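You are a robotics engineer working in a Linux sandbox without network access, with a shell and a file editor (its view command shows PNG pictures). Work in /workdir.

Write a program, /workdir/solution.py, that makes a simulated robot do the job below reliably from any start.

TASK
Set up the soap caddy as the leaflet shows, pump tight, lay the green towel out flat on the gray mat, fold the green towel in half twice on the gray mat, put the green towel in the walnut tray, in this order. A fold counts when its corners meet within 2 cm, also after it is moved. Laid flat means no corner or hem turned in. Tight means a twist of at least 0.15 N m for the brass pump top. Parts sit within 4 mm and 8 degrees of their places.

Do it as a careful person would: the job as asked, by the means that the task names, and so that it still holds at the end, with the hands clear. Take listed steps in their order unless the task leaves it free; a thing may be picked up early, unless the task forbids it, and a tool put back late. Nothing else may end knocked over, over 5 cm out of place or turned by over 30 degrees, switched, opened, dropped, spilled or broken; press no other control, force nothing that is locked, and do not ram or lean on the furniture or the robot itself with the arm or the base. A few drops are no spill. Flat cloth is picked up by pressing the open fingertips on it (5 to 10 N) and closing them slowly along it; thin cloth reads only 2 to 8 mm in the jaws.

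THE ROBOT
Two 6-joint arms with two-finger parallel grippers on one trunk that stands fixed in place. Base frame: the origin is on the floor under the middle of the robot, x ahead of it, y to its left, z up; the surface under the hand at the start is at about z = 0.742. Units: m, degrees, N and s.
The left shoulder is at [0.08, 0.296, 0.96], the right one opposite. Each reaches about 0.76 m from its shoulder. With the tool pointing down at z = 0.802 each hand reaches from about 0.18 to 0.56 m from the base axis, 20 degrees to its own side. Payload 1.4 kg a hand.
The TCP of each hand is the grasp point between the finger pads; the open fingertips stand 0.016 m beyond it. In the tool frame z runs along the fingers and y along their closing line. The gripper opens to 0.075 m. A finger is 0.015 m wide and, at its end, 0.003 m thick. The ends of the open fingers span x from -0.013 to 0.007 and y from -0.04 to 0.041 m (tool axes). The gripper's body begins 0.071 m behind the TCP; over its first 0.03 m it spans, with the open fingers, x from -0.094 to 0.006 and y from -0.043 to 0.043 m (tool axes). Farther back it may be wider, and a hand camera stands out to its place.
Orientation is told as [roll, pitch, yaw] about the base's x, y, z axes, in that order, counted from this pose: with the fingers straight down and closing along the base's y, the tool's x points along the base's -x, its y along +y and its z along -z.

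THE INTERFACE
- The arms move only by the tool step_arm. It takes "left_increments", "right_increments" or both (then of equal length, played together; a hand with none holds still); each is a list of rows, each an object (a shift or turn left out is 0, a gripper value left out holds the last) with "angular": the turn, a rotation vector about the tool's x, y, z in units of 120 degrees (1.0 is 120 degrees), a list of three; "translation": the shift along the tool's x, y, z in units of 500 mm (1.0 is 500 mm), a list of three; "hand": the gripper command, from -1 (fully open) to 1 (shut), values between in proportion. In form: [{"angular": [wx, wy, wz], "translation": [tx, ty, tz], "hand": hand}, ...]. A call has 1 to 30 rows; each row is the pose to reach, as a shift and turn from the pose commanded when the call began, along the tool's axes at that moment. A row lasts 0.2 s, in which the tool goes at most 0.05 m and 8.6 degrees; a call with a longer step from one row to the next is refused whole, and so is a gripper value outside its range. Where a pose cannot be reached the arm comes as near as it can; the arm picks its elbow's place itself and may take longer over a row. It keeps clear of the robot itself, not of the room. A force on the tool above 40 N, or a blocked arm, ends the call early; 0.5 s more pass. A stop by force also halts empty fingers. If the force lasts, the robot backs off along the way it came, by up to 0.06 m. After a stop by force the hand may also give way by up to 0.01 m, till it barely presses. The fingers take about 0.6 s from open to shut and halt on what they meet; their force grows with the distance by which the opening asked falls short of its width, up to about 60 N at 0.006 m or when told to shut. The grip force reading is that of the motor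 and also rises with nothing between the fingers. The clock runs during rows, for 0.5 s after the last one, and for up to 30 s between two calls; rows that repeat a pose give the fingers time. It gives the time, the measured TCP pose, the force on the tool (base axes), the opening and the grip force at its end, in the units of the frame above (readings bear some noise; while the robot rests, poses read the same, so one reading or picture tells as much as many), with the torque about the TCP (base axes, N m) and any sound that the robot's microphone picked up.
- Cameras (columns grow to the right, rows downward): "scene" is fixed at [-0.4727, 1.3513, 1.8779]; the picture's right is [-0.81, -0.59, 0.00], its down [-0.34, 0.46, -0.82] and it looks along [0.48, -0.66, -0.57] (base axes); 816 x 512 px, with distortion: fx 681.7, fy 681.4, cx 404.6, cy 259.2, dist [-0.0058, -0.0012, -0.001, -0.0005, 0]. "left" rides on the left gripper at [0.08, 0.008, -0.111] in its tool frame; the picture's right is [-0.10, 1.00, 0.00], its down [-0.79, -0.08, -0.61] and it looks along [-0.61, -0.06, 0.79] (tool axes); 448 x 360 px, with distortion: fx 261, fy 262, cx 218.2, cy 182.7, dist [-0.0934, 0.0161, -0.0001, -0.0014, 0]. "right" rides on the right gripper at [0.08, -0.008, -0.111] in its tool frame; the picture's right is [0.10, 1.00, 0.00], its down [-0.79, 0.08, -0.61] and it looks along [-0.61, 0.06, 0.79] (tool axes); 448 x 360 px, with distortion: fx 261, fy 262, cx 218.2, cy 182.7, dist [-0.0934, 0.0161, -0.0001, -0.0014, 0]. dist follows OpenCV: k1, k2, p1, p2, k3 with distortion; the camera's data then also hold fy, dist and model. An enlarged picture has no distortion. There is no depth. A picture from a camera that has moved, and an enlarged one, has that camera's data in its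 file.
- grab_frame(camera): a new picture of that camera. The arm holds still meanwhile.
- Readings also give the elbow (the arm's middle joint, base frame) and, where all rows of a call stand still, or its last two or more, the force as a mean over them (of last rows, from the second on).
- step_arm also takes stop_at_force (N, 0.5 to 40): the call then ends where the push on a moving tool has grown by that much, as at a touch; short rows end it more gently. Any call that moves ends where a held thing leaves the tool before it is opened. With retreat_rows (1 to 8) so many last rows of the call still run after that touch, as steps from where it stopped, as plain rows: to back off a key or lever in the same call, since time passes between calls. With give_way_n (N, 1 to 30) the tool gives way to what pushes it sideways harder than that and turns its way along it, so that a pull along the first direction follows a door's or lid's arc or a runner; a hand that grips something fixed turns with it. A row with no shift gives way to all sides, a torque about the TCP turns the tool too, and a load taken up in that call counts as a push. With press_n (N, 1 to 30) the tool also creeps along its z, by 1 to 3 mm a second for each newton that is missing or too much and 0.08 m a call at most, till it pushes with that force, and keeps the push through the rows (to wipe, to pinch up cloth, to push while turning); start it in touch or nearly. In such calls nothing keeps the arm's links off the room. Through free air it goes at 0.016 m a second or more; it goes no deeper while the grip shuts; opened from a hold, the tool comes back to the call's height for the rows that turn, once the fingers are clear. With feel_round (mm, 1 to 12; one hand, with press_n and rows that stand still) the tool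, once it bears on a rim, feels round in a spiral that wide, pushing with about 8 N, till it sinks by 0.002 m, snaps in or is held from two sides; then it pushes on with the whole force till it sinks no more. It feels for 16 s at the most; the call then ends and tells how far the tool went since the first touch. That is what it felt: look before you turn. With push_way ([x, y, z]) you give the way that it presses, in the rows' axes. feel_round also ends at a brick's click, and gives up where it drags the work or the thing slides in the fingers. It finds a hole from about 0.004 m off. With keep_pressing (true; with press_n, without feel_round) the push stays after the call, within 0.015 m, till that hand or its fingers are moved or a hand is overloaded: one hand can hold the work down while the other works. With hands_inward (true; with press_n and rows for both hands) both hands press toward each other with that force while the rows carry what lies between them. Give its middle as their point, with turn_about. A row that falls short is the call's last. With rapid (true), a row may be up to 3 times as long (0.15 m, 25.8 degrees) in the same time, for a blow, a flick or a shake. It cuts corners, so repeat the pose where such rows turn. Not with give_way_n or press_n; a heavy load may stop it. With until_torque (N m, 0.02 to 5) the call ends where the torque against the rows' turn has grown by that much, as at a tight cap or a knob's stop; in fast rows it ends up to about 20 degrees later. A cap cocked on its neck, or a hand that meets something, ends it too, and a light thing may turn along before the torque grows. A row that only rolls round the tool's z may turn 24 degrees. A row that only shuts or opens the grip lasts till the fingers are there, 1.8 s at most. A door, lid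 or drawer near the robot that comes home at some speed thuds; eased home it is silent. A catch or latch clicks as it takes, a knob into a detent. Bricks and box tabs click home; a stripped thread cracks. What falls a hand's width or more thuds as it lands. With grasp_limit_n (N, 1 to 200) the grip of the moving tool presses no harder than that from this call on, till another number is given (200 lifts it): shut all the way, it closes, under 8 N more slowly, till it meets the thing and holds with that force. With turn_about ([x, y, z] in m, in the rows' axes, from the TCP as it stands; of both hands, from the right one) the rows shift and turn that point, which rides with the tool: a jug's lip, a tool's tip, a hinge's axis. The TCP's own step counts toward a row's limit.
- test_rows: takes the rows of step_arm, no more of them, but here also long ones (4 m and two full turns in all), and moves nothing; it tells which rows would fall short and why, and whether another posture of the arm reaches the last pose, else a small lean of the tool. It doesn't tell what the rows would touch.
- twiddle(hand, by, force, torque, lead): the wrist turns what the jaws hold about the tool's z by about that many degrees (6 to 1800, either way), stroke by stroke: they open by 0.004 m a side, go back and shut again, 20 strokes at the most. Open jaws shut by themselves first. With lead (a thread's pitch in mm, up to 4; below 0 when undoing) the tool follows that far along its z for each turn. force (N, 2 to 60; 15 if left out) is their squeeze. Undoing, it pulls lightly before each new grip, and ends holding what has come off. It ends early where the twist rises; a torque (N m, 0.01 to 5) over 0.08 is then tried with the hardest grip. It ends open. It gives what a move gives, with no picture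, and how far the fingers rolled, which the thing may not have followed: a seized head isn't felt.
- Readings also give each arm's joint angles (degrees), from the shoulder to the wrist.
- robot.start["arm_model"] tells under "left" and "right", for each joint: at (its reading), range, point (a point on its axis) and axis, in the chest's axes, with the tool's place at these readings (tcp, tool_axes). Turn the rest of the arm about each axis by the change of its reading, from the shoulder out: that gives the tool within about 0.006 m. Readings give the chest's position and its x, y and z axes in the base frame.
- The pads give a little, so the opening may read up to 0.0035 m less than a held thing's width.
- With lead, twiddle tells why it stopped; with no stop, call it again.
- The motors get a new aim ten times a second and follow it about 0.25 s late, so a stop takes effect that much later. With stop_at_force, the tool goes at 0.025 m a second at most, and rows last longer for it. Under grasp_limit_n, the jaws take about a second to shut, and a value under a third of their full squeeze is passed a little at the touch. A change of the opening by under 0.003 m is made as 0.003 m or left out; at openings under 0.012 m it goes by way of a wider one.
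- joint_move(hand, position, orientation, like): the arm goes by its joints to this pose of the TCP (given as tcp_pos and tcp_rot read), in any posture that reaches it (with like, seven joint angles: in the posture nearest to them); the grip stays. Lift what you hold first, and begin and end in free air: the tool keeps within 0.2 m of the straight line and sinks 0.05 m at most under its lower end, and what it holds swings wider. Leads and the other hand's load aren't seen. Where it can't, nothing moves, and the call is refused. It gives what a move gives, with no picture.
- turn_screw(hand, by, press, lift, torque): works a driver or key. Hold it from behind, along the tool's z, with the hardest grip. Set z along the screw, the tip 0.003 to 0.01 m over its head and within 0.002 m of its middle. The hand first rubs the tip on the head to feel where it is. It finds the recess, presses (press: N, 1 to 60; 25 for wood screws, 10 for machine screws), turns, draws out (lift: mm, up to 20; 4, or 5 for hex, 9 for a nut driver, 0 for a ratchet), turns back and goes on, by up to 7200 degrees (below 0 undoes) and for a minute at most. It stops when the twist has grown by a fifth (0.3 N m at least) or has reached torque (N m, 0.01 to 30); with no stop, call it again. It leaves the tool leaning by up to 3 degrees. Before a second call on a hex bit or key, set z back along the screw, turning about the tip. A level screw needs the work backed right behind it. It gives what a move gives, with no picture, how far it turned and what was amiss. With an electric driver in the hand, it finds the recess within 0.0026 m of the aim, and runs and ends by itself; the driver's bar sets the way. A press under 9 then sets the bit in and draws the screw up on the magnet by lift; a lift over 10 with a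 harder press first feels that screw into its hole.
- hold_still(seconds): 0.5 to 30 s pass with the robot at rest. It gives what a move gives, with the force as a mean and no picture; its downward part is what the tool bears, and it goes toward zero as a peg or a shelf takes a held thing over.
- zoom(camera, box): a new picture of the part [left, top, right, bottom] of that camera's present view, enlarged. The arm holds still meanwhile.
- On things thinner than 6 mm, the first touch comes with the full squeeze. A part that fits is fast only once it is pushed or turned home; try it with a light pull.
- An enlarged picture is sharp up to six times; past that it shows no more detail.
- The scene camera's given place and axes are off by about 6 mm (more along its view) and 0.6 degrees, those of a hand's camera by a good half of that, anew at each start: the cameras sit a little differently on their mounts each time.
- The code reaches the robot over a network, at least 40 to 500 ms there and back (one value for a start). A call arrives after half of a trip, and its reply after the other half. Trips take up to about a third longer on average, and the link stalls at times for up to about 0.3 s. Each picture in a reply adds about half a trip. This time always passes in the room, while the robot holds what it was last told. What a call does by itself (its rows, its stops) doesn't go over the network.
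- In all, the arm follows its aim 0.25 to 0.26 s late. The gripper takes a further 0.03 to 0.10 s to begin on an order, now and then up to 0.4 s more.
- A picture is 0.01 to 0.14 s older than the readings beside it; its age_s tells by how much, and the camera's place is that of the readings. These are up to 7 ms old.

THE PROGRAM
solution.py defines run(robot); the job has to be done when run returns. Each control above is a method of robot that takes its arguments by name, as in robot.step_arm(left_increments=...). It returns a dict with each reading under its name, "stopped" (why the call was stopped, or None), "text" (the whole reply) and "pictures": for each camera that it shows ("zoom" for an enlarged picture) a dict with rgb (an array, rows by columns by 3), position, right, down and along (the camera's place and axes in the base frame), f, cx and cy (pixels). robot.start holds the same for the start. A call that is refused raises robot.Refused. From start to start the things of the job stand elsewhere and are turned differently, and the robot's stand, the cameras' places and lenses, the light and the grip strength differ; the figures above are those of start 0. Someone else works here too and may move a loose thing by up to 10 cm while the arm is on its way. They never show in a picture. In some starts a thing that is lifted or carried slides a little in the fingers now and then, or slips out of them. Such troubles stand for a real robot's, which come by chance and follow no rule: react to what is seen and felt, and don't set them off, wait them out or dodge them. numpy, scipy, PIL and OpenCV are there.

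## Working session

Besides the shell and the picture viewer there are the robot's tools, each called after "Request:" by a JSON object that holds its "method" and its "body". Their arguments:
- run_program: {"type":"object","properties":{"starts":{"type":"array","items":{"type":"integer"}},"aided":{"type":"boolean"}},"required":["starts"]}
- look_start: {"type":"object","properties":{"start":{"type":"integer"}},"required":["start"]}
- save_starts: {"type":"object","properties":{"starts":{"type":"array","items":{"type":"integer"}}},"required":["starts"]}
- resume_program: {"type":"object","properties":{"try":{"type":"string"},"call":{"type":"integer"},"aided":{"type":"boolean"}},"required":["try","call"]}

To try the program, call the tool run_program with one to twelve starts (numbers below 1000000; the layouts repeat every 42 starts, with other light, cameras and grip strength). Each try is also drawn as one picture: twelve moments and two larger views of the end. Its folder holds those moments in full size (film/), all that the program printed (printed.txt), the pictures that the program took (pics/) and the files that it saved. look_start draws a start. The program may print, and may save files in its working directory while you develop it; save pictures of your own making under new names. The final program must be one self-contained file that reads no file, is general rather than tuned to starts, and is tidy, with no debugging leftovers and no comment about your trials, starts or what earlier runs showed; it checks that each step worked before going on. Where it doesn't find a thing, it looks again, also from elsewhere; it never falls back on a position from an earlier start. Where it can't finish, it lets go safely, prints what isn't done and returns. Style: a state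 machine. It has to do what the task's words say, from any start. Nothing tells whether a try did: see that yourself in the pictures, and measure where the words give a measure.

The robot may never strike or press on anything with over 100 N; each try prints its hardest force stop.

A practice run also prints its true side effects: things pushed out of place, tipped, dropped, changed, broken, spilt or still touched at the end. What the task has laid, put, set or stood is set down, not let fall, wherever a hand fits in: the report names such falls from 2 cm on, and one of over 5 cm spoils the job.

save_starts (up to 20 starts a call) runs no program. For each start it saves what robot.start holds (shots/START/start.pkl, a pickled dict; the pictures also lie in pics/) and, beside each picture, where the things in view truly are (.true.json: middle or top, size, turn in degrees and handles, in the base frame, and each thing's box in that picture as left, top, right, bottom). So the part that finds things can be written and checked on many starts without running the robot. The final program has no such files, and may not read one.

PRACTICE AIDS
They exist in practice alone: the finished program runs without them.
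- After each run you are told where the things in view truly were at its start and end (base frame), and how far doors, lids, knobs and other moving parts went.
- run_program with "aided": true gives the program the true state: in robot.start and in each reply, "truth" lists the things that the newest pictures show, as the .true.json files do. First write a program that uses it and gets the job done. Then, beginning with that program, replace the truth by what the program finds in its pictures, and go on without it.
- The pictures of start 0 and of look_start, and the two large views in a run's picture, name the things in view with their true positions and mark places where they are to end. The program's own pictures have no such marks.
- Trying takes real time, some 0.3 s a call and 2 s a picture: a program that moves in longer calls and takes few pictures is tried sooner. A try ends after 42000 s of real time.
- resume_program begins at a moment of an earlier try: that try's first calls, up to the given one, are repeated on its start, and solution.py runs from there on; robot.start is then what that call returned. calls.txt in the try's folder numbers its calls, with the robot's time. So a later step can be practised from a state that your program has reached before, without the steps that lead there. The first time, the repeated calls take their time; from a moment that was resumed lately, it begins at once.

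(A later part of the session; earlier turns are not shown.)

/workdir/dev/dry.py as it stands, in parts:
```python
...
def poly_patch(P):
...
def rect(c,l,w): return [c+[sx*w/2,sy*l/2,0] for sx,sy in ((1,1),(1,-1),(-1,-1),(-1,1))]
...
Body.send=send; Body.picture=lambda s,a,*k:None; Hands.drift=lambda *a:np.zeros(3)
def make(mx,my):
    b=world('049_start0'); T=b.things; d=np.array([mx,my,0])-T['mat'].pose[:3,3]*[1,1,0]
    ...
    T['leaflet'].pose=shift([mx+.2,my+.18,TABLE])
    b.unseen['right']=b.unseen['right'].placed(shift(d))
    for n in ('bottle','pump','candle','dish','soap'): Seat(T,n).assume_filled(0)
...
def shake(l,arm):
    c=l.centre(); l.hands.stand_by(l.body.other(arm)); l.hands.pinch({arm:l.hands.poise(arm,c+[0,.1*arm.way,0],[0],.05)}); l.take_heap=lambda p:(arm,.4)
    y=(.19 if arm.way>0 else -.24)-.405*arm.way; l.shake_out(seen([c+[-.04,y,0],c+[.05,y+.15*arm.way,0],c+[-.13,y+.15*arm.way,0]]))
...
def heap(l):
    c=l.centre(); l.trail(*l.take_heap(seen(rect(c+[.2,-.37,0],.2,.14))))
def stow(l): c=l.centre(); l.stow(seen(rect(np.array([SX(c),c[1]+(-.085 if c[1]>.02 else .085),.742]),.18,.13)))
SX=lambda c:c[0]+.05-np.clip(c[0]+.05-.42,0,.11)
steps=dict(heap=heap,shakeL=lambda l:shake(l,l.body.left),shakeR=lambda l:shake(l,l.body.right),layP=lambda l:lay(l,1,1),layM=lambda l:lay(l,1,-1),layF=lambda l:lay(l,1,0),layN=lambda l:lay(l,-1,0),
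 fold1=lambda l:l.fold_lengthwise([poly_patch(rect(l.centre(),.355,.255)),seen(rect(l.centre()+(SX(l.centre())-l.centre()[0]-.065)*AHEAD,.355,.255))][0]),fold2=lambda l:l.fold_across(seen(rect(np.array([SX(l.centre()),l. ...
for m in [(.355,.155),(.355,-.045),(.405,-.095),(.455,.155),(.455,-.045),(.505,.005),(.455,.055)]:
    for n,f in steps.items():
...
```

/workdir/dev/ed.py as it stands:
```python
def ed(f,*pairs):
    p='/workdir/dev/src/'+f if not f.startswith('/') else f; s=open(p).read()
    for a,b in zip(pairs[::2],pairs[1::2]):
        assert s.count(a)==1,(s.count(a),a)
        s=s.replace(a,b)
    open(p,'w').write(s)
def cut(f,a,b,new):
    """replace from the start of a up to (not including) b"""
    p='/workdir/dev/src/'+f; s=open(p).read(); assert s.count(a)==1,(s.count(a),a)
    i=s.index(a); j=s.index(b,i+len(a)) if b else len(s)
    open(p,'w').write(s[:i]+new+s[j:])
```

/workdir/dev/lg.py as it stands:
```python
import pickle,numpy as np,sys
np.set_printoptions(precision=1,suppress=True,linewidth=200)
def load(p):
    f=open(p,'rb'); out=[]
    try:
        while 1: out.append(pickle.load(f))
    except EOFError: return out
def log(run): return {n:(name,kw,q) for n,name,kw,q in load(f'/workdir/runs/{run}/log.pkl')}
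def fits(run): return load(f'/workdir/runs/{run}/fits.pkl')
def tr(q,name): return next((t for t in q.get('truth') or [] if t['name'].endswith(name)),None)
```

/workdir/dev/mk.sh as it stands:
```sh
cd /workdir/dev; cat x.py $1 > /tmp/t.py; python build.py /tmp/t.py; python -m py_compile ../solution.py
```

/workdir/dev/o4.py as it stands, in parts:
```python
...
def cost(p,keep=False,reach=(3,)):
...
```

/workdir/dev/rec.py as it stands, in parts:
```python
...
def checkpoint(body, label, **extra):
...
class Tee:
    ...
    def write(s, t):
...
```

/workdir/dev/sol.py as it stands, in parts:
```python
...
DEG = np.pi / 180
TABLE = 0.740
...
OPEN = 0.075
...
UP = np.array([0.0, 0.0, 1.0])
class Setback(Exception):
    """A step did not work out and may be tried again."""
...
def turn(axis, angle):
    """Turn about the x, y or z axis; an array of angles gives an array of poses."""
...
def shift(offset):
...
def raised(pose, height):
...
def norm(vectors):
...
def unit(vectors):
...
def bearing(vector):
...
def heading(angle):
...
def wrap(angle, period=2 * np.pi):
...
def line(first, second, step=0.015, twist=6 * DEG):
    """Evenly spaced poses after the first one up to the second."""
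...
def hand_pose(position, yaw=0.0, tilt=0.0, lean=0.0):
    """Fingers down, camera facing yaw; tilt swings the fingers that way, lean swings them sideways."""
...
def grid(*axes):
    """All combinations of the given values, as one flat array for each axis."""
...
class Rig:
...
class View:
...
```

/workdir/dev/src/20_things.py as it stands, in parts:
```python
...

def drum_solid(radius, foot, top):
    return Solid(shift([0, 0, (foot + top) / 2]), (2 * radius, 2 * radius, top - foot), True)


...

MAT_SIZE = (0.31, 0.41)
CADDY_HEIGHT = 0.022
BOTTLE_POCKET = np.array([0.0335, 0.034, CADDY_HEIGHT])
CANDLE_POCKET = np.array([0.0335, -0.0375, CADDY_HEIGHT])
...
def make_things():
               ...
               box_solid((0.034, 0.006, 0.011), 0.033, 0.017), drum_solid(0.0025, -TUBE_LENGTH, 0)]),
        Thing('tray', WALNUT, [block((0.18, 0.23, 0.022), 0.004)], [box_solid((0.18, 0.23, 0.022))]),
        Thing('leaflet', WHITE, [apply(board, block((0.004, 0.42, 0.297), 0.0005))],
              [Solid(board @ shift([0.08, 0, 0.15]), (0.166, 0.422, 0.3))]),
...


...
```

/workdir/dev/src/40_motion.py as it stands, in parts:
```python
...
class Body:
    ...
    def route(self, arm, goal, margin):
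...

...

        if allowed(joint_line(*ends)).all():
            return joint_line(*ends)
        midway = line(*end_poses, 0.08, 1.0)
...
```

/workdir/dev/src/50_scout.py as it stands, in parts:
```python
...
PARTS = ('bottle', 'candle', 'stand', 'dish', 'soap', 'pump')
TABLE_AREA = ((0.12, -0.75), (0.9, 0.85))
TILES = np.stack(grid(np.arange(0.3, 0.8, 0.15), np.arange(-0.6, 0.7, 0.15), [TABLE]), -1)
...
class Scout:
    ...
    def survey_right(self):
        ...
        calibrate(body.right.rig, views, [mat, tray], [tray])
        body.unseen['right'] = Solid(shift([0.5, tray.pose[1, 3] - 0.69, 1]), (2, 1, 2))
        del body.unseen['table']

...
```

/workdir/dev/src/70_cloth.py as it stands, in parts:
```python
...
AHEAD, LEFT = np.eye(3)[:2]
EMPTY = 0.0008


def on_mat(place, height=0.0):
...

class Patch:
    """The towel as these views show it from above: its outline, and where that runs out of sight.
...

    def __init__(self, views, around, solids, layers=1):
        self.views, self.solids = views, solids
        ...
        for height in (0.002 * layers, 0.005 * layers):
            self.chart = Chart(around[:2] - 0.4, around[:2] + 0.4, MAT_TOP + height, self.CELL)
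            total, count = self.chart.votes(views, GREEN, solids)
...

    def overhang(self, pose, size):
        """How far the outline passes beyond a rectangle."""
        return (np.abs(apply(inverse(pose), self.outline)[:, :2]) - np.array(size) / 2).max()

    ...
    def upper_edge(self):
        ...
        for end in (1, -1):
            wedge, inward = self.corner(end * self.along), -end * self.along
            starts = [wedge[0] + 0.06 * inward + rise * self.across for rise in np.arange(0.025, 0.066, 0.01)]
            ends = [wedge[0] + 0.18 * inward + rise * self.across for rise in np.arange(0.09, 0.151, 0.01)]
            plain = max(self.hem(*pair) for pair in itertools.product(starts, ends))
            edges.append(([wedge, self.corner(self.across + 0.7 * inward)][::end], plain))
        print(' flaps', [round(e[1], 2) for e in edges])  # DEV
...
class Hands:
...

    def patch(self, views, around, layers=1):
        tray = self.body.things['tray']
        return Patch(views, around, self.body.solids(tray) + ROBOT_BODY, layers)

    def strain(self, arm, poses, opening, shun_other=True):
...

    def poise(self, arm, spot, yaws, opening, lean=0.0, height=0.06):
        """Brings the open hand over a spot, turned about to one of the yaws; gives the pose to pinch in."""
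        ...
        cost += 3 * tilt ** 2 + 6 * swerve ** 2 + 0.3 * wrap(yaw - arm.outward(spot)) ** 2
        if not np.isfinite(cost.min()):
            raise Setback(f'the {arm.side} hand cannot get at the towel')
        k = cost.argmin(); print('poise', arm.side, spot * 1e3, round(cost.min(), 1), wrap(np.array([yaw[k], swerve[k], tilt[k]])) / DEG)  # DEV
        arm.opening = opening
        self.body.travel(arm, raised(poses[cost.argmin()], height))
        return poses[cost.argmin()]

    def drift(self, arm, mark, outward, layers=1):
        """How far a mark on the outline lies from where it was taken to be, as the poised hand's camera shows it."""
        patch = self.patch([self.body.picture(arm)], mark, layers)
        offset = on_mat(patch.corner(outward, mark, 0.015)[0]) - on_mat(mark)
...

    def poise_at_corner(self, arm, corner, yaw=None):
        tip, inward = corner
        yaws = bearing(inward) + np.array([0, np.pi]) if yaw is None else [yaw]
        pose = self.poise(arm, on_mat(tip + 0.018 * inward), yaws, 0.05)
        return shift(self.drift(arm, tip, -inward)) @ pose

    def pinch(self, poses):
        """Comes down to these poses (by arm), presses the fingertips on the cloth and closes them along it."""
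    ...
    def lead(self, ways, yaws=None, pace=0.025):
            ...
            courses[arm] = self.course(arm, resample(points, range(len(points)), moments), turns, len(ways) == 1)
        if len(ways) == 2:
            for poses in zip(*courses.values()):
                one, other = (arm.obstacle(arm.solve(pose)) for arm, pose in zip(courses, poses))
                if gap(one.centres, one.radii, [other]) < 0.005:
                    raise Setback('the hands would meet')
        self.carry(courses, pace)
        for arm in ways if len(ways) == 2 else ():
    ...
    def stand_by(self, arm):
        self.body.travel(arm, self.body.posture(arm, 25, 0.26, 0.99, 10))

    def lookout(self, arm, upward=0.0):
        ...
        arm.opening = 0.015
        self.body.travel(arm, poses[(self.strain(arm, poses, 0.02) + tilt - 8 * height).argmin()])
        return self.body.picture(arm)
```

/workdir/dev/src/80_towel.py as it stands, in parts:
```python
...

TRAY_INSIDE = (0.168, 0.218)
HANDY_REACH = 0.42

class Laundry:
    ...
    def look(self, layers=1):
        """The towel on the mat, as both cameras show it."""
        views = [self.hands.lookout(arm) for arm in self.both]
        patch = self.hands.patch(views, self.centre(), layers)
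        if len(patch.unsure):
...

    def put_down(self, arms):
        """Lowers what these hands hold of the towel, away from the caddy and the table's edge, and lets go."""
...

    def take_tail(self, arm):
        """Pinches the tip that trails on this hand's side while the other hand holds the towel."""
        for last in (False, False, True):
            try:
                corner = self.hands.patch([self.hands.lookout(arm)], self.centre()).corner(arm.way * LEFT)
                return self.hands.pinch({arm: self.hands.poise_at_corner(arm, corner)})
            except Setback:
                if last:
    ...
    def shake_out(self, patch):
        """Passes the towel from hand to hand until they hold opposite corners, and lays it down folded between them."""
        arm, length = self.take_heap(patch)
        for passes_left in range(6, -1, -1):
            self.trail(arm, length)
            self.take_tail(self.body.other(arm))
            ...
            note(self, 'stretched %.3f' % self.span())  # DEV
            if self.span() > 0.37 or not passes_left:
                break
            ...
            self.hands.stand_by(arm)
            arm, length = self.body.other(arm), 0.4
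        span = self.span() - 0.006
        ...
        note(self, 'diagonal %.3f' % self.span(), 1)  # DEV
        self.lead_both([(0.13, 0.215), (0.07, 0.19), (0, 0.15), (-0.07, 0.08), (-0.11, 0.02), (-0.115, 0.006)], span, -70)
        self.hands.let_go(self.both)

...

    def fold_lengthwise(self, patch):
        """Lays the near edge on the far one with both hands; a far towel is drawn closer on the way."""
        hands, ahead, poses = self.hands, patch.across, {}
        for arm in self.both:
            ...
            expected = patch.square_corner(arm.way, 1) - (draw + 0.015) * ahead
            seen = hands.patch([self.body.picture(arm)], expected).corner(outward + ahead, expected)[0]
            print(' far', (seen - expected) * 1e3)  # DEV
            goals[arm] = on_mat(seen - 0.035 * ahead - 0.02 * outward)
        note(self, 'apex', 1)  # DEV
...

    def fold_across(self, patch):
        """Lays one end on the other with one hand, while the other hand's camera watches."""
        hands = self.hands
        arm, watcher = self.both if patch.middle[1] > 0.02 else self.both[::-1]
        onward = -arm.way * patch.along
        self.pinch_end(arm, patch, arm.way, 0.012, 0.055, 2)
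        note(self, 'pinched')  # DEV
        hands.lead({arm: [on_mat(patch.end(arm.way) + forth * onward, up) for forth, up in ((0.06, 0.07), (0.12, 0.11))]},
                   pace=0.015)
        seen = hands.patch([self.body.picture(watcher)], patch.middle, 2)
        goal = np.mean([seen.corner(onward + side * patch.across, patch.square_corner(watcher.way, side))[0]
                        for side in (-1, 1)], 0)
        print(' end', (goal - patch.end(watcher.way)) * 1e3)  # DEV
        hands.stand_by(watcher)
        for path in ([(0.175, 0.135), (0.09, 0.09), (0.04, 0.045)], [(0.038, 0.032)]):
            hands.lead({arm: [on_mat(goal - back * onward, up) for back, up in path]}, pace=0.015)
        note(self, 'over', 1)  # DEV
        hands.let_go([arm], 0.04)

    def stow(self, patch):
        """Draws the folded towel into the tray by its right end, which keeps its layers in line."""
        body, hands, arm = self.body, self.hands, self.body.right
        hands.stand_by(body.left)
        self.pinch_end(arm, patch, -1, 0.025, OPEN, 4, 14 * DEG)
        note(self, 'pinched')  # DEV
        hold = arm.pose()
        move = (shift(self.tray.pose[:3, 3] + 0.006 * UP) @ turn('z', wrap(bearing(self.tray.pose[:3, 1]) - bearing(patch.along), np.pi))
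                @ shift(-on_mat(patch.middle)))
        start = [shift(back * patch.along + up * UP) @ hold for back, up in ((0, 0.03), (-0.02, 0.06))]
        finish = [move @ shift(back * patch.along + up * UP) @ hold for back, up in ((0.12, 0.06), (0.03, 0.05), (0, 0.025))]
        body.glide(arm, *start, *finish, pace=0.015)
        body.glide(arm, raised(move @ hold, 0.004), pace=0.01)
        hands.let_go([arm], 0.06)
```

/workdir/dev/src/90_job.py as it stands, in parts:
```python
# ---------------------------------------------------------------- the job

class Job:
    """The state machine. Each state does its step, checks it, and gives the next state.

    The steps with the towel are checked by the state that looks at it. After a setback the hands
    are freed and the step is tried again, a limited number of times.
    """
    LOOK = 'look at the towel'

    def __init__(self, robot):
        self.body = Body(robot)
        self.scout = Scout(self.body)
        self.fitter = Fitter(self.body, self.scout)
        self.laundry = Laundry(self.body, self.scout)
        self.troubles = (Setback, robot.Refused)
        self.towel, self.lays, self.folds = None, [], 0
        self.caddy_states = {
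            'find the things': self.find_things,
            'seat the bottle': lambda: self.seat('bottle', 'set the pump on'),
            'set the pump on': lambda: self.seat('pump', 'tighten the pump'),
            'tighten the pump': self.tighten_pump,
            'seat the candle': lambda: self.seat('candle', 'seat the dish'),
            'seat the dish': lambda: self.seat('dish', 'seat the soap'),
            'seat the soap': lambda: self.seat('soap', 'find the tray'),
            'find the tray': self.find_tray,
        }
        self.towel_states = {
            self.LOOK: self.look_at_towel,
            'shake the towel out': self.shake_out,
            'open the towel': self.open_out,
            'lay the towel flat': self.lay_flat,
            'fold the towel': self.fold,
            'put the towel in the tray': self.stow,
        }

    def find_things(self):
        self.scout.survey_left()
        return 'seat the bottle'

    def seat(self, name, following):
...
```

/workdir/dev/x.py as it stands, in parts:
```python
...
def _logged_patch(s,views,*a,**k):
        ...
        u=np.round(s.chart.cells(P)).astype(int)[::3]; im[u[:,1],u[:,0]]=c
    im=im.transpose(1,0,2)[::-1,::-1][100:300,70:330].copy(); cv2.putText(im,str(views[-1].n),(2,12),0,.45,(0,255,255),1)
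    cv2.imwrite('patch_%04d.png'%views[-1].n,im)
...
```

```bash
cd /workdir/dev; export OMP_NUM_THREADS=1; cp -r src /tmp/src_051; python - <<'E'
from ed import *
ed('20_things.py',"""        Thing('tray', WALNUT, [block((0.18, 0.23, 0.022), 0.004)], [box_solid((0.18, 0.23, 0.022))]),
""","""        Thing('tray', WALNUT, [block(TRAY_SIZE, 0.004)], walls(TRAY_SIZE, 0.006)),
""","""def drum_solid(""",'''def walls(size, thickness):
    spans = [size[:2], size[1::-1]] * 2
    return [box_solid((thickness, length, size[2]), x=(apart - thickness) / 2).placed(turn('z', k * np.pi / 2))
            for k, (apart, length) in enumerate(spans)]


def drum_solid(''',"MAT_SIZE = (0.31, 0.41)\n","MAT_SIZE = (0.31, 0.41)\nTRAY_SIZE = (0.18, 0.23, 0.022)\n")
ed('40_motion.py',"""        if allowed(joint_line(*ends)).all():
""","""        if end_room[1] < -0.005:
            return None
        if allowed(joint_line(*ends)).all():
""")
ed('50_scout.py',"Solid(shift([0.5, tray.pose[1, 3] - 0.69, 1]), (2, 1, 2))","Solid(shift([0.5, mat.pose[1, 3] - ROOM_TO_THE_RIGHT - 0.5, 1]), (2, 1, 2))",
"TABLE_AREA =","ROOM_TO_THE_RIGHT = 0.59\nTABLE_AREA =")
ed('70_cloth.py',"def __init__(self, views, around, solids, layers=1):","def __init__(self, views, around, solids, layers=1, reach=0.4):",
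"Chart(around[:2] - 0.4, around[:2] + 0.4,","Chart(around[:2] - reach, around[:2] + reach,",
"- np.array(size) / 2).max()","- np.array(size[:2]) / 2).max()",
"""    def overhang(""",'''    def share(self, folds=0):
        """Its area as a share of that of a towel with so many folds."""
        return self.area / TOWEL_SIZES[folds].prod()

    def is_neat(self, folds):
        """Whether it is a towel that lies flat or evenly folded, with no corner or hem turned in."""
        return self.share(folds) > 0.958 and self.misfit(folds) < (0.012 if folds else 0.015)

    def overhang(''',
"""            wedge, inward = self.corner(end * self.along), -end * self.along
            starts = [wedge[0] + 0.06 * inward + rise * self.across for rise in np.arange(0.025, 0.066, 0.01)]
            ends = [wedge[0] + 0.18 * inward + rise * self.across for rise in np.arange(0.09, 0.151, 0.01)]
""","""            wedge, inward = self.corner(end * LEFT), -end * LEFT
            starts = [wedge[0] + 0.06 * inward + rise * AHEAD for rise in np.arange(0.025, 0.066, 0.01)]
            ends = [wedge[0] + 0.18 * inward + rise * AHEAD for rise in np.arange(0.09, 0.151, 0.01)]
""","self.corner(self.across + 0.7 * inward)","self.corner(AHEAD + 0.7 * inward)",
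"""    def patch(self, views, around, layers=1):
        tray = self.body.things['tray']
        return Patch(views, around, self.body.solids(tray) + ROBOT_BODY, layers)
""","""    def patch(self, views, around, layers=1, reach=0.4):
        tray = self.body.things['tray']
        return Patch(views, around, self.body.solids(tray) + ROBOT_BODY, layers, reach)
""","""    def poise(self, arm, spot""",'''    def go_to_best(self, arm, poses, costs):
        if not np.isfinite(costs.min()):
            raise Setback(f'the {arm.side} hand lacks the reach or the room')
        self.body.travel(arm, poses[costs.argmin()])

    def poise(self, arm, spot''',"""        if not np.isfinite(cost.min()):
            raise Setback(f'the {arm.side} hand cannot get at the towel')
""","","""        self.body.travel(arm, raised(poses[cost.argmin()], height))
""","""        self.go_to_best(arm, raised(poses, height), cost)
""","patch = self.patch([self.body.picture(arm)], mark, layers)","patch = self.patch([self.body.picture(arm)], mark, layers, 0.05)",
"""        self.body.travel(arm, self.body.posture(arm, 25, 0.26, 0.99, 10))
""",'''        """Swings the arm out of the other's way, as far as there is room."""
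        swings = np.arange(-10, 26, 5)
        poses = np.array([self.body.posture(arm, swing, 0.26, 0.99, 10) for swing in swings])
        self.go_to_best(arm, poses, self.strain(arm, poses, OPEN) - 0.01 * swings)
''',"self.body.travel(arm, poses[(self.strain(arm, poses, 0.02) + tilt - 8 * height).argmin()])","self.go_to_best(arm, poses, self.strain(arm, poses, 0.02) + tilt - 8 * height)",
"""        if len(ways) == 2:
            for poses in zip(*courses.values()):
                one, other = (arm.obstacle(arm.solve(pose)) for arm, pose in zip(courses, poses))
                if gap(one.centres, one.radii, [other]) < 0.005:
                    raise Setback('the hands would meet')
""","""        for poses in zip(*courses.values()) if len(ways) == 2 else ():
            one, other = (arm.obstacle(arm.solve(pose)) for arm, pose in zip(courses, poses))
            if gap(one.centres, one.radii, [other]) < 0.005:
                raise Setback('the hands would meet')
""")
ed('80_towel.py',"TRAY_INSIDE = (0.168, 0.218)\n","","""        views = [self.hands.lookout(arm) for arm in self.both]
""","""        crossing_first = sorted(self.both, key=lambda arm: arm.way * (fingertips(arm) - self.centre())[1])
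        views = [self.hands.lookout(arm) for arm in crossing_first]
""")
cut('80_towel.py',"    def put_down(","    def take_tail(",'''    def put_down(self):
        """Lowers what the hands hold of the towel, away from the caddy and the table's edge."""
        places = {arm: fingertips(arm) - self.centre() for arm in self.both if not arm.opening and arm.width > EMPTY}
        for arm in [arm for arm, place in places.items() if place[2] < 0.04]:
            self.hands.let_go([arm])
            self.hands.stand_by(arm)
            del places[arm]
        for arm, place in places.items():
            if place[2] > 0.2 and len(places) == 1:
                place[:2] = -0.04, 0.13 * arm.way
        if places:
            self.hands.lead({arm: [self.centre() + np.clip(place, [-0.1, -1, 0], [0.12, 0.19, 0.03])]
                             for arm, place in places.items()})
            self.hands.let_go(places)

    def take_heap(self, patch):
        """Pinches the towel as it lies, by a tip that is easy to get at, else by its nearest edge. Gives the arm."""
        hands, random, aside = self.hands, self.body.random, patch.middle[1] - self.centre()[1]
        arm = self.body.left if (patch.middle[1] if abs(aside) < 0.15 else aside) > 0 else self.body.right
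        hands.stand_by(self.body.other(arm))
        tips = patch.sharp_corners() + [patch.corner(-heading(arm.outward(patch.middle) + random.normal() / 2))]
        costs = [hands.approaches(arm, *corner_pinch(tip))[1].min() + 0.4 * rank + 1.2 * random.random()
                 for rank, tip in enumerate(tips)]
        costs[-1] += 1
        print('tips', np.array(costs))  # DEV
        hands.pinch({arm: hands.poise_at_corner(arm, tips[np.argmin(costs)])})
        return arm

    def trail(self, arm):
        """Lets the towel hang from one hand, then lays it out toward that hand's side, its lowest corner trailing."""
        hands, side, here = self.hands, arm.way * LEFT, on_mat(fingertips(arm))
        middle = self.centre() + [-0.04, 0.01 if arm.way > 0 else -0.06, 0]
        inward = unit(middle - here)
        lift = [here + 0.04 * inward + 0.2 * UP, here + 0.12 * inward + 0.34 * UP, middle - 0.18 * side + 0.4 * UP]
        hands.lead({arm: lift}, {arm: -50 * arm.way * DEG})
        arc = [middle + out * side + up * UP for out, up in ((-0.12, 0.36), (0.04, 0.24), (0.18, 0.1))]
        hands.lead({arm: arc}, {arm: -70 * arm.way * DEG})

''')
ed('80_towel.py',"""                corner = self.hands.patch([self.hands.lookout(arm)], self.centre()).corner(arm.way * LEFT)
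                return self.hands.pinch({arm: self.hands.poise_at_corner(arm, corner)})
""","""                return self.hands.pinch({arm: self.hands.poise_at_corner(arm, tail)})
""","""        for last in (False, False, True):
""","""        for last in (False, True):
            tail = self.hands.patch([self.hands.lookout(arm)], self.centre()).corner(arm.way * LEFT)
            if norm(tail[0] - fingertips(self.body.other(arm))) < 0.19:
                raise Setback('the towel hangs in a lump')
""","arm, length = self.take_heap(patch)","arm = self.take_heap(patch)","self.trail(arm, length)","self.trail(arm)","self.span() > 0.37","self.span() > 0.39",
"arm, length = self.body.other(arm), 0.4","arm = self.body.other(arm)",
"""        self.lead_both([(0.13, 0.215), (0.07, 0.19), (0, 0.15), (-0.07, 0.08), (-0.11, 0.02), (-0.115, 0.006)], span, -70)
""","""        arc = [(0.13, 0.215), (0.07, 0.19), (0, 0.15), (-0.07, 0.08), (-0.11, 0.02), (-0.115, 0.006)]
        self.lead_both(arc, span, -70)
""",'"""Passes the towel from hand to hand until they hold opposite corners, and lays it down folded between them."""','"""Passes the towel from hand to hand until they hold opposite corners, and lays it down doubled."""',
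'''    def fold_lengthwise(self, patch):
        """Lays the near edge on the far one with both hands; a far towel is drawn closer on the way."""
''','''    def folder(self):
        """The arm that reaches farther across the mat."""
        return self.body.left if self.centre()[1] > 0.03 else self.body.right

    def fold_lengthwise(self, patch):
        """Lays the near edge on the far one with both hands; a far towel is drawn closer on the way.

        The upper layer goes a little aside, as the inside of the second fold will push it out again.
        """
''',"hands.patch([self.body.picture(arm)], expected).corner","hands.patch([self.body.picture(arm)], expected, 1, 0.07).corner",
"on_mat(seen - 0.035 * ahead - 0.02 * outward)","on_mat(seen - 0.035 * ahead - 0.02 * outward - 0.005 * self.folder().way * patch.along)")
s=open('src/80_towel.py').read(); s=s[:s.index("    def fold_across(")]+'''    def fold_across(self, patch):
        """Lays one end on the other with one hand, drawing the towel within reach; the other hand's camera watches."""
        hands, arm = self.hands, self.folder()
        watcher, onward = self.body.other(arm), -arm.way * patch.along
        self.pinch_end(arm, patch, arm.way, 0.012, 0.055, 2)
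        note(self, 'pinched')  # DEV
        draw = np.clip(abs(patch.end(watcher.way)[1] - ARM_BASE[arm.side][1]) - 0.39, 0, 0.09)
        path = [(0.01 - draw / 3, 0.04), (0.02 - draw, 0.06), (0.12 - draw, 0.11)]
        hands.lead({arm: [on_mat(patch.end(arm.way) + forth * onward, up) for forth, up in path]}, pace=0.015)
        seen = hands.patch([self.body.picture(watcher)], patch.end(watcher.way) - draw * onward, 2, 0.11)
        goal = np.mean([seen.corner(onward + side * patch.across,
                                    patch.square_corner(watcher.way, side) - draw * onward)[0] for side in (-1, 1)], 0)
        print(' end', draw, (goal - patch.end(watcher.way)) * 1e3)  # DEV
        hands.stand_by(watcher)
        for path in ([(0.175, 0.135), (0.09, 0.09), (0.036, 0.045)], [(0.034, 0.032)]):
            hands.lead({arm: [on_mat(goal - back * onward, up) for back, up in path]}, pace=0.015)
        note(self, 'over', 1)  # DEV
        hands.let_go([arm], 0.04)

    def look_in_tray(self):
        """Finds the tray anew, and gives what shows of the towel in and around it."""
        arm = self.body.right
        patch = self.look_at(arm, self.tray.centre(), 4)
        if not self.scout.confirm(patch.views[-1:], self.tray):
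            self.scout.search(arm, self.tray, patch.views)
        return patch

    def stow(self, patch):
        """Draws the folded towel into the tray by its right end, which keeps its layers in line."""
        hands, arm = self.hands, self.body.right
        hands.stand_by(self.body.left)
        self.look_in_tray()
        self.pinch_end(arm, patch, -1, 0.025, OPEN, 4, 14 * DEG)
        note(self, 'pinched')  # DEV
        swing = wrap(bearing(self.tray.pose[:3, 1]) - bearing(patch.along), np.pi)
        move = shift(self.tray.pose[:3, 3] + 0.006 * UP) @ turn('z', swing) @ shift(-on_mat(patch.middle))
        path = [(0, 0), (0, 0.03), (-0.02, 0.06), (0.13, 0.06), (0.04, 0.05), (0.01, 0.025), (0.01, 0.004)]
        stops = np.array([shift(back * patch.along + up * UP) @ arm.pose() for back, up in path])
        stops[3:] = move @ stops[3:]
        stops = [stop for k, stop in enumerate(stops) if k not in (3, 4) or stop[1, 3] < stops[2, 1, 3]]
        for part in (stops[:-1], stops[-2:]):
            hands.carry({arm: np.vstack([line(a, b, 0.004, 2 * DEG) for a, b in zip(part, part[1:])])}, 0.015)
        hands.let_go([arm], 0.06)


'''
open('src/80_towel.py','w').write(s)
cut('70_cloth.py',"    def poise(self","    def drift(",'''    def approaches(self, arm, spot, yaws, opening, lean=0.0):
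        """Hand poses for a pinch at a spot, turned about to one of the yaws, and their costs."""
        yaw, swerve, tilt = grid(yaws, np.arange(-60, 61, 5) * DEG, np.arange(-30, 51, 5) * DEG)
        poses = hand_pose(spot + opening / 2 * abs(np.sin(lean)) * UP, yaw + swerve, tilt, lean) @ shift(-TIP)
        costs = self.strain(arm, poses, opening) + self.strain(arm, raised(poses, HOVER), opening)
        return poses, costs + 3 * tilt ** 2 + 6 * swerve ** 2 + 0.3 * wrap(yaw - arm.outward(spot)) ** 2

    def poise(self, arm, spot, yaws, opening, lean=0.0):
        """Brings the open hand over a spot; gives the pose to pinch in."""
        poses, costs = self.approaches(arm, spot, yaws, opening, lean)
        p = poses[costs.argmin()]; print('poise', arm.side, spot * 1e3, round(costs.min(), 1), np.array([wrap(bearing(p[:3, 1]) - np.pi / 2 - yaws[0], np.pi), np.arcsin(p[2, 0])]) / DEG)  # DEV
        arm.opening = opening
        self.go_to_best(arm, raised(poses, HOVER), costs)
        return poses[costs.argmin()]

''')
cut('70_cloth.py',"    def poise_at_corner(","    def pinch(",'''    def poise_at_corner(self, arm, corner, yaw=None):
        pose = self.poise(arm, *corner_pinch(corner, yaw))
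        return shift(self.drift(arm, corner[0], -corner[1])) @ pose

''')
ed('70_cloth.py',"EMPTY = 0.0008\n","EMPTY = 0.0008\nHOVER = 0.06\n","class Patch:",'''def corner_pinch(corner, yaw=None):
    """The spot, yaws and opening for a pinch at a corner; unless a yaw is given, the jaws close across it."""
    tip, inward = corner
    return on_mat(tip + 0.018 * inward), bearing(inward) + np.array([0, np.pi]) if yaw is None else [yaw], 0.05


class Patch:''')
open('src/90_job.py','w').write('''# ---------------------------------------------------------------- the job

class Job:
    """The state machine. Each state does its step, checks it, and gives the next state.

    The steps with the towel are checked by the state that looks at it. A setback leads through the
    states that free the hands back to the step, which is tried a limited number of times.
    """
    LOOK = 'look at the towel'
    GOALS = ('bottle in its pocket', 'pump on and tight', 'candle in its pocket', 'dish in its pocket',
             'soap in the dish', 'towel flat on the mat', 'first fold', 'second fold', 'towel in the tray')
    CADDY_TRIES, TOWEL_TRIES = 5, 36

    def __init__(self, robot):
        self.body = Body(robot)
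        self.scout = Scout(self.body)
        self.fitter = Fitter(self.body, self.scout)
        self.laundry = Laundry(self.body, self.scout)
        self.troubles = (Setback, robot.Refused)
        self.reached, self.resume = 0, None
        self.towel, self.lays, self.folds, self.carries = None, [], 0, 0
        self.caddy_states = {
            'find the things': self.find_things,
            'seat the bottle': lambda: self.seat('bottle', 1, 'set the pump on'),
            'set the pump on': lambda: self.seat('pump', 1, 'tighten the pump'),
            'tighten the pump': self.tighten_pump,
            'seat the candle': lambda: self.seat('candle', 3, 'seat the dish'),
            'seat the dish': lambda: self.seat('dish', 4, 'seat the soap'),
            'seat the soap': lambda: self.seat('soap', 5, 'find the tray'),
            'find the tray': self.find_tray,
        }
        self.towel_states = {
            self.LOOK: self.look_at_towel,
            'shake the towel out': self.shake_out,
            'open the towel': self.open_out,
            'lay the towel flat': self.lay_flat,
            'fold the towel': self.fold,
            'put the towel in the tray': self.stow,
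        }
        self.hand_states = {'set down': self.set_down, 'let go': self.let_go, 'withdraw': self.withdraw}

    def find_things(self):
        self.scout.survey_left()
        return 'seat the bottle'

    def seat(self, name, reached, following):
        if name == 'bottle':
            self.fitter.clear_the_way()
        self.fitter.place(name)
        self.reached = reached
        return following

    def tighten_pump(self):
        if not self.fitter.tighten():
            return 'set the pump on'
        self.reached = 2
        return 'seat the candle'

    def find_tray(self):
        self.scout.survey_right()
        return self.LOOK

    def look_at_towel(self):
        """Checks the last step with the towel and chooses the one that it needs next."""
        towel = self.towel = self.laundry.locate(2 ** self.folds)
        note(self.laundry, 'look f%d a%.2f %s mis %.0f over %.0f' % (self.folds, towel.share(self.folds), (towel.size * 1e3).round(), towel.misfit(self.folds) * 1e3, towel.overhang(self.laundry.mat.pose, MAT_SIZE) * 1e3), 2)  # DEV
        in_place = self.carries < 3 if self.carries else towel.overhang(self.laundry.mat.pose, MAT_SIZE) < 0.01
        if towel.is_neat(self.folds) and in_place:
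            self.reached = 6 + self.folds
            return 'fold the towel' if self.folds < 2 else 'put the towel in the tray'
        self.reached = 5
        if not self.folds and towel.share() > 0.68 and len(self.lays) < 6:
            return 'lay the towel flat'
        if not self.folds and towel.share() > 0.4 and np.ptp(towel.outline[:, 1]) > 0.36 and not self.lays:
            return 'open the towel'
        return 'shake the towel out'

    def shake_out(self):
        self.lays, self.folds, self.carries = [], 0, 0
        self.laundry.shake_out(self.towel)
        return self.LOOK

    def open_out(self):
        self.lays.append(1)
        self.laundry.lay_out(self.towel.upper_edge(), 1)
        return self.LOOK

    def lay_flat(self):
        """Lays the towel anew by its longer edge; between two alike, by the one that trailed last time."""
        def merit(side):
            (left, _), (right, _) = self.towel.edge(side)
            return norm(left - right) - 0.02 * ([side] == self.lays[-1:]) - 0.1 * ([side] * 2 == self.lays[-2:])

        self.lays.append(max((-1, 1), key=merit))
        self.laundry.lay_out(self.towel.edge(self.lays[-1]), self.lays[-1])
        return self.LOOK

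    def fold(self):
        (self.laundry.fold_across if self.folds else self.laundry.fold_lengthwise)(self.towel)
        self.folds += 1
        return self.LOOK

    def stow(self):
        self.carries += 1
        self.laundry.stow(self.towel)
        towel = self.laundry.look_in_tray()
        note(self.laundry, 'tray a%.2f %s mis %.0f over %.0f at %s' % (towel.share(2), (towel.size * 1e3).round(), towel.misfit(2) * 1e3, towel.overhang(self.laundry.tray.pose, TRAY_SIZE) * 1e3, ((towel.middle - self.laundry.tray.centre())[:2] * 1e3).round()), 2)  # DEV
        if not towel.is_neat(2) or towel.overhang(self.laundry.tray.pose, TRAY_SIZE) > 0.004:
            return self.LOOK
        self.reached = len(self.GOALS)
        return 'withdraw'

    def set_down(self):
        """Puts down on the mat what the hands still hold."""
        body = self.body
        if self.towel:
            self.laundry.put_down()
        elif body.left.held and body.left.width > 0.012:
            body.rise(body.left)
            self.fitter.set_aside()
        return 'let go'

    def let_go(self):
        """Opens the jaws and lifts them clear; a part that they still hold is let straight down first."""
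        body = self.body
        for arm in (body.left, body.right):
            if arm.held and arm.width > 0.012:
                body.glide(arm, raised(arm.pose(), TABLE - arm.held.foot()), pace=0.005, stop_at_force=12)
            if arm.held:
                arm.held.pose, arm.held = None, None
            if not arm.opening:
                body.set_jaws([arm], min(OPEN, arm.width + 0.012))
            if arm.pose()[2, 3] < TABLE + 0.15:
                body.rise(arm, 0.08)
        return self.resume

    def withdraw(self):
        for arm in (self.body.right, self.body.left):
            self.body.park(arm)

    def after_setback(self, state):
        if state in self.hand_states:
            return {'set down': 'let go', 'let go': self.resume, 'withdraw': None}[state]
        self.resume = state if state in self.caddy_states else self.LOOK
        return 'set down'

    def run(self, state='find the things'):
        states, tries = {**self.caddy_states, **self.towel_states, **self.hand_states}, Counter()
        while state:
            tries[state] += state not in self.hand_states
            if tries[state] > (self.CADDY_TRIES if state in self.caddy_states else self.TOWEL_TRIES):
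                state = 'withdraw'
            try:
                checkpoint(self.body, state, lays=self.lays, folds=self.folds)  # DEV
                state = states[state]()
            except self.troubles as trouble:
                print(f'Setback in "{state}": {trouble}')
                state = self.after_setback(state)
        missing = self.GOALS[self.reached:]
        print('Not done: ' + ', '.join(missing) if missing else 'All done')


def run(robot):
    Job(robot).run()
''')
s=open('x.py').read().replace("LOOKS=8\n","Job.TOWEL_TRIES=14\n").replace("im=im.transpose(1,0,2)[::-1,::-1][100:300,70:330].copy();","im=im.transpose(1,0,2)[::-1,::-1]; im=im[100:300,70:330].copy() if len(im)>300 else np.pad(cv2.resize(im,(200,200)),((0,0),(30,30),(0,0)));")
open('x.py','w').write(s)
s=open('dry.py').read().replace("l.take_heap=lambda p:(arm,.4)","l.take_heap=lambda p:arm").replace("l.trail(*l.take_heap(seen(rect(c+[.2,-.37,0],.2,.14))))","l.trail(l.take_heap(seen(rect(c+[.23,-.42,0],.2,.14))))").replace("b.unseen['right']=b.unseen['right'].placed(shift(d))","b.unseen['right']=Solid(shift([.5,my-1.09,1]),(2,1,2))").replace("def make(","Laundry.look_in_tray=lambda s:s.look_at(s.body.right,s.tray.centre(),4)\nBody.picture=lambda s,a,*k:SimpleNamespace(eye=(a.pose()@a.rig.mount())[:3,3])\ndef make(")
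s=s.replace("c[1]+(-.085 if c[1]>.02 else .085)","c[1]+(.085-DR(c))*(-1 if c[1]>.03 else 1)").replace("steps=dict(","DR=lambda c:np.clip(.178+.3-.39-c[1]*(1 if c[1]>.03 else -1),0,.09)\ndef fold2(l):\n    c=l.centre(); m=np.array([SX(c),c[1],.742]); p=poly_patch(rect(m,.355,.128)); seen(rect(m+DR(c)*l.folder().way*LEFT,.355,.128)); l.fold_across(p)\nsteps=dict(")
s=s[:s.index("fold2=lambda")]+"fold2=fold2,stow=stow)\n"+s[s.index("for m in [(.355"):]
open('dry.py','w').write(s)
E
python build.py lib; time python dry.py; python dry.py fold2 stow heap
```

```text
(0.355, 0.155) heap tips [1.8 2.7 3.1 2.7 4.2] poise right [ 544.3 -351.2 742 ] 1.5 [-25 -10.] pinched right 0.004 [ 0.1 -0 -0 ] right [ 0 80.] right [ 0 10.]
(0.355, 0.155) fold2 poise left [420 319.5 742 ] 0.0 [ 0 -0.] pinched left 0.004 [-0 -0 0.] left [0 0.] end 0.0 [0 0 0.] left [0 0.] left [0 0.]
(0.355, 0.155) stow poise right [420  6.5 742 ] 0.1 [ 0 -0.] pinched right 0.004 [ 0 0 -0.] 
(0.355, -0.045) heap tips [4.7 3.3 4.1 2.5 4 ] poise right [ 544.3 -378.8 742 ] 0.3 [ 0 -10.] pinched right 0.004 [ 0.1 -0 -0 ] right [ 0 50.] right [ 0 10.]
(0.355, -0.045) fold2 poise right [ 420 -209.5 742 ] 0.0 [ 0 -0.] pinched right 0.004 [ 0.1 0 -0 ] right [0 0.] end 0.04149999999999998 [ 0 -43  0.] right [ 0 20.] right [ 0 20.]
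(0.355, -0.045) stow poise right [420 -66.5 742 ] 0.1 [ 0 -0.] pinched right 0.004 [ 0.1 0 -0 ] 
(0.405, -0.095) heap tips [ 7.6 13.3 inf 3  4.4] poise right [ 594.3 -428.8 742 ] 0.8 [ 5 -25.] pinched right 0.004 [ 0 -0 -0.] right [ 0 50.] right [ 0 10.]
(0.405, -0.095) fold2 poise right [ 420 -259.5 742 ] 0.0 [ 0 -0.] pinched right 0.004 [ 0.1 0 -0 ] right [0 0.] end 0.0 [0 0 0.] right [ 0 20.] right [ 0 20.]
(0.405, -0.095) stow poise right [420 -73.5 742 ] 0.1 [ 0 -0.] pinched right 0.004 [ 0.1 0 -0 ] 
(0.455, 0.155) heap tips [3.2 inf inf 4.4 5.3] poise right [ 614.3 -351.2 742 ] 2.9 [-30 -25.] pinched right 0.004 [ 0 -0 -0.] right [ 0 80.] right [ 0 20.]
(0.455, 0.155) fold2 poise left [420 319.5 742 ] 0.0 [ 0 -0.] pinched left 0.004 [-0 -0 0.] left [0 0.] end 0.0 [0 0 0.] left [0 0.] left [0 0.]
(0.455, 0.155) stow poise right [420  6.5 742 ] 0.1 [ 0 -0.] pinched right 0.004 [ 0 0 -0.] 
(0.455, -0.045) heap tips [9 inf inf 3.4 4.8] poise right [ 614.3 -378.8 742 ] 1.2 [ 5 -30.] pinched right 0.004 [ 0 -0 -0.] right [ 0 60.] right [ 0 10.]
(0.455, -0.045) fold2 poise right [ 420 -209.5 742 ] 0.0 [ 0 -0.] pinched right 0.004 [ 0.1 0 -0 ] right [0 0.] end 0.04149999999999998 [ 0 -43  0.] right [ 0 20.] right [ 0 20.]
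(0.455, -0.045) stow poise right [420 -66.5 742 ] 0.1 [ 0 -0.] pinched right 0.004 [ 0.1 0 -0 ] 
(0.505, 0.005) heap tips [13.7 2.9 inf inf 5.9] poise right [ 663.8 -329.3 742 ] 2.4 [ 10 -40.] pinched right 0.004 [ 0 -0 -0.] right [ 0 70.] right [ 0 20.]
(0.505, 0.005) fold2 poise right [ 430 -159.5 742 ] 0.0 [ 0 -0.] pinched right 0.004 [ 0.1 0 -0 ] right [0 0.] end 0.09 [ 0 -90  0.] right [ 0 20.] right [ 0 20.]
(0.505, 0.005) stow poise right [430 -63.5 742 ] 0.1 [ 0 -0.] pinched right 0.004 [ 0.1 0 -0 ] 
(0.455, 0.055) heap tips [4.7 inf inf 3.6 4.8] poise right [ 614.3 -278.8 742 ] 1.4 [ 5 -30.] pinched right 0.004 [ 0 0 -0.] right [ 0 70.] right [ 0 10.]
(0.455, 0.055) fold2 poise left [420 219.5 742 ] 0.0 [ 0 -0.] pinched left 0.004 [-0 -0 0.] left [0 0.] end 0.03149999999999997 [ 0 33 0.] left [ 0 10.] left [ 0 10.]
(0.455, 0.055) stow poise right [420 -60.5 742 ] 0.1 [ 0 -0.] pinched right 0.004 [ 0 0 -0.] 
real	0m28.259s
user	0m28.122s
sys	0m0.136s
```

```bash
cd /workdir/dev; export OMP_NUM_THREADS=1; python - <<'E'
from ed import *
ed('80_towel.py',"""        arm = self.body.right
        patch = self.look_at(arm, self.tray.centre(), 4)
""","""        arm = self.body.right
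        if self.tray.pose is None:
            self.scout.search(arm, self.tray, [])
        patch = self.look_at(arm, self.tray.centre(), 4)
""")
E
cat > t_job.py <<'E'
def main(rec):
    Job(rec).run()
E
sh mk.sh t_job.py
```

```text
(no output)
```

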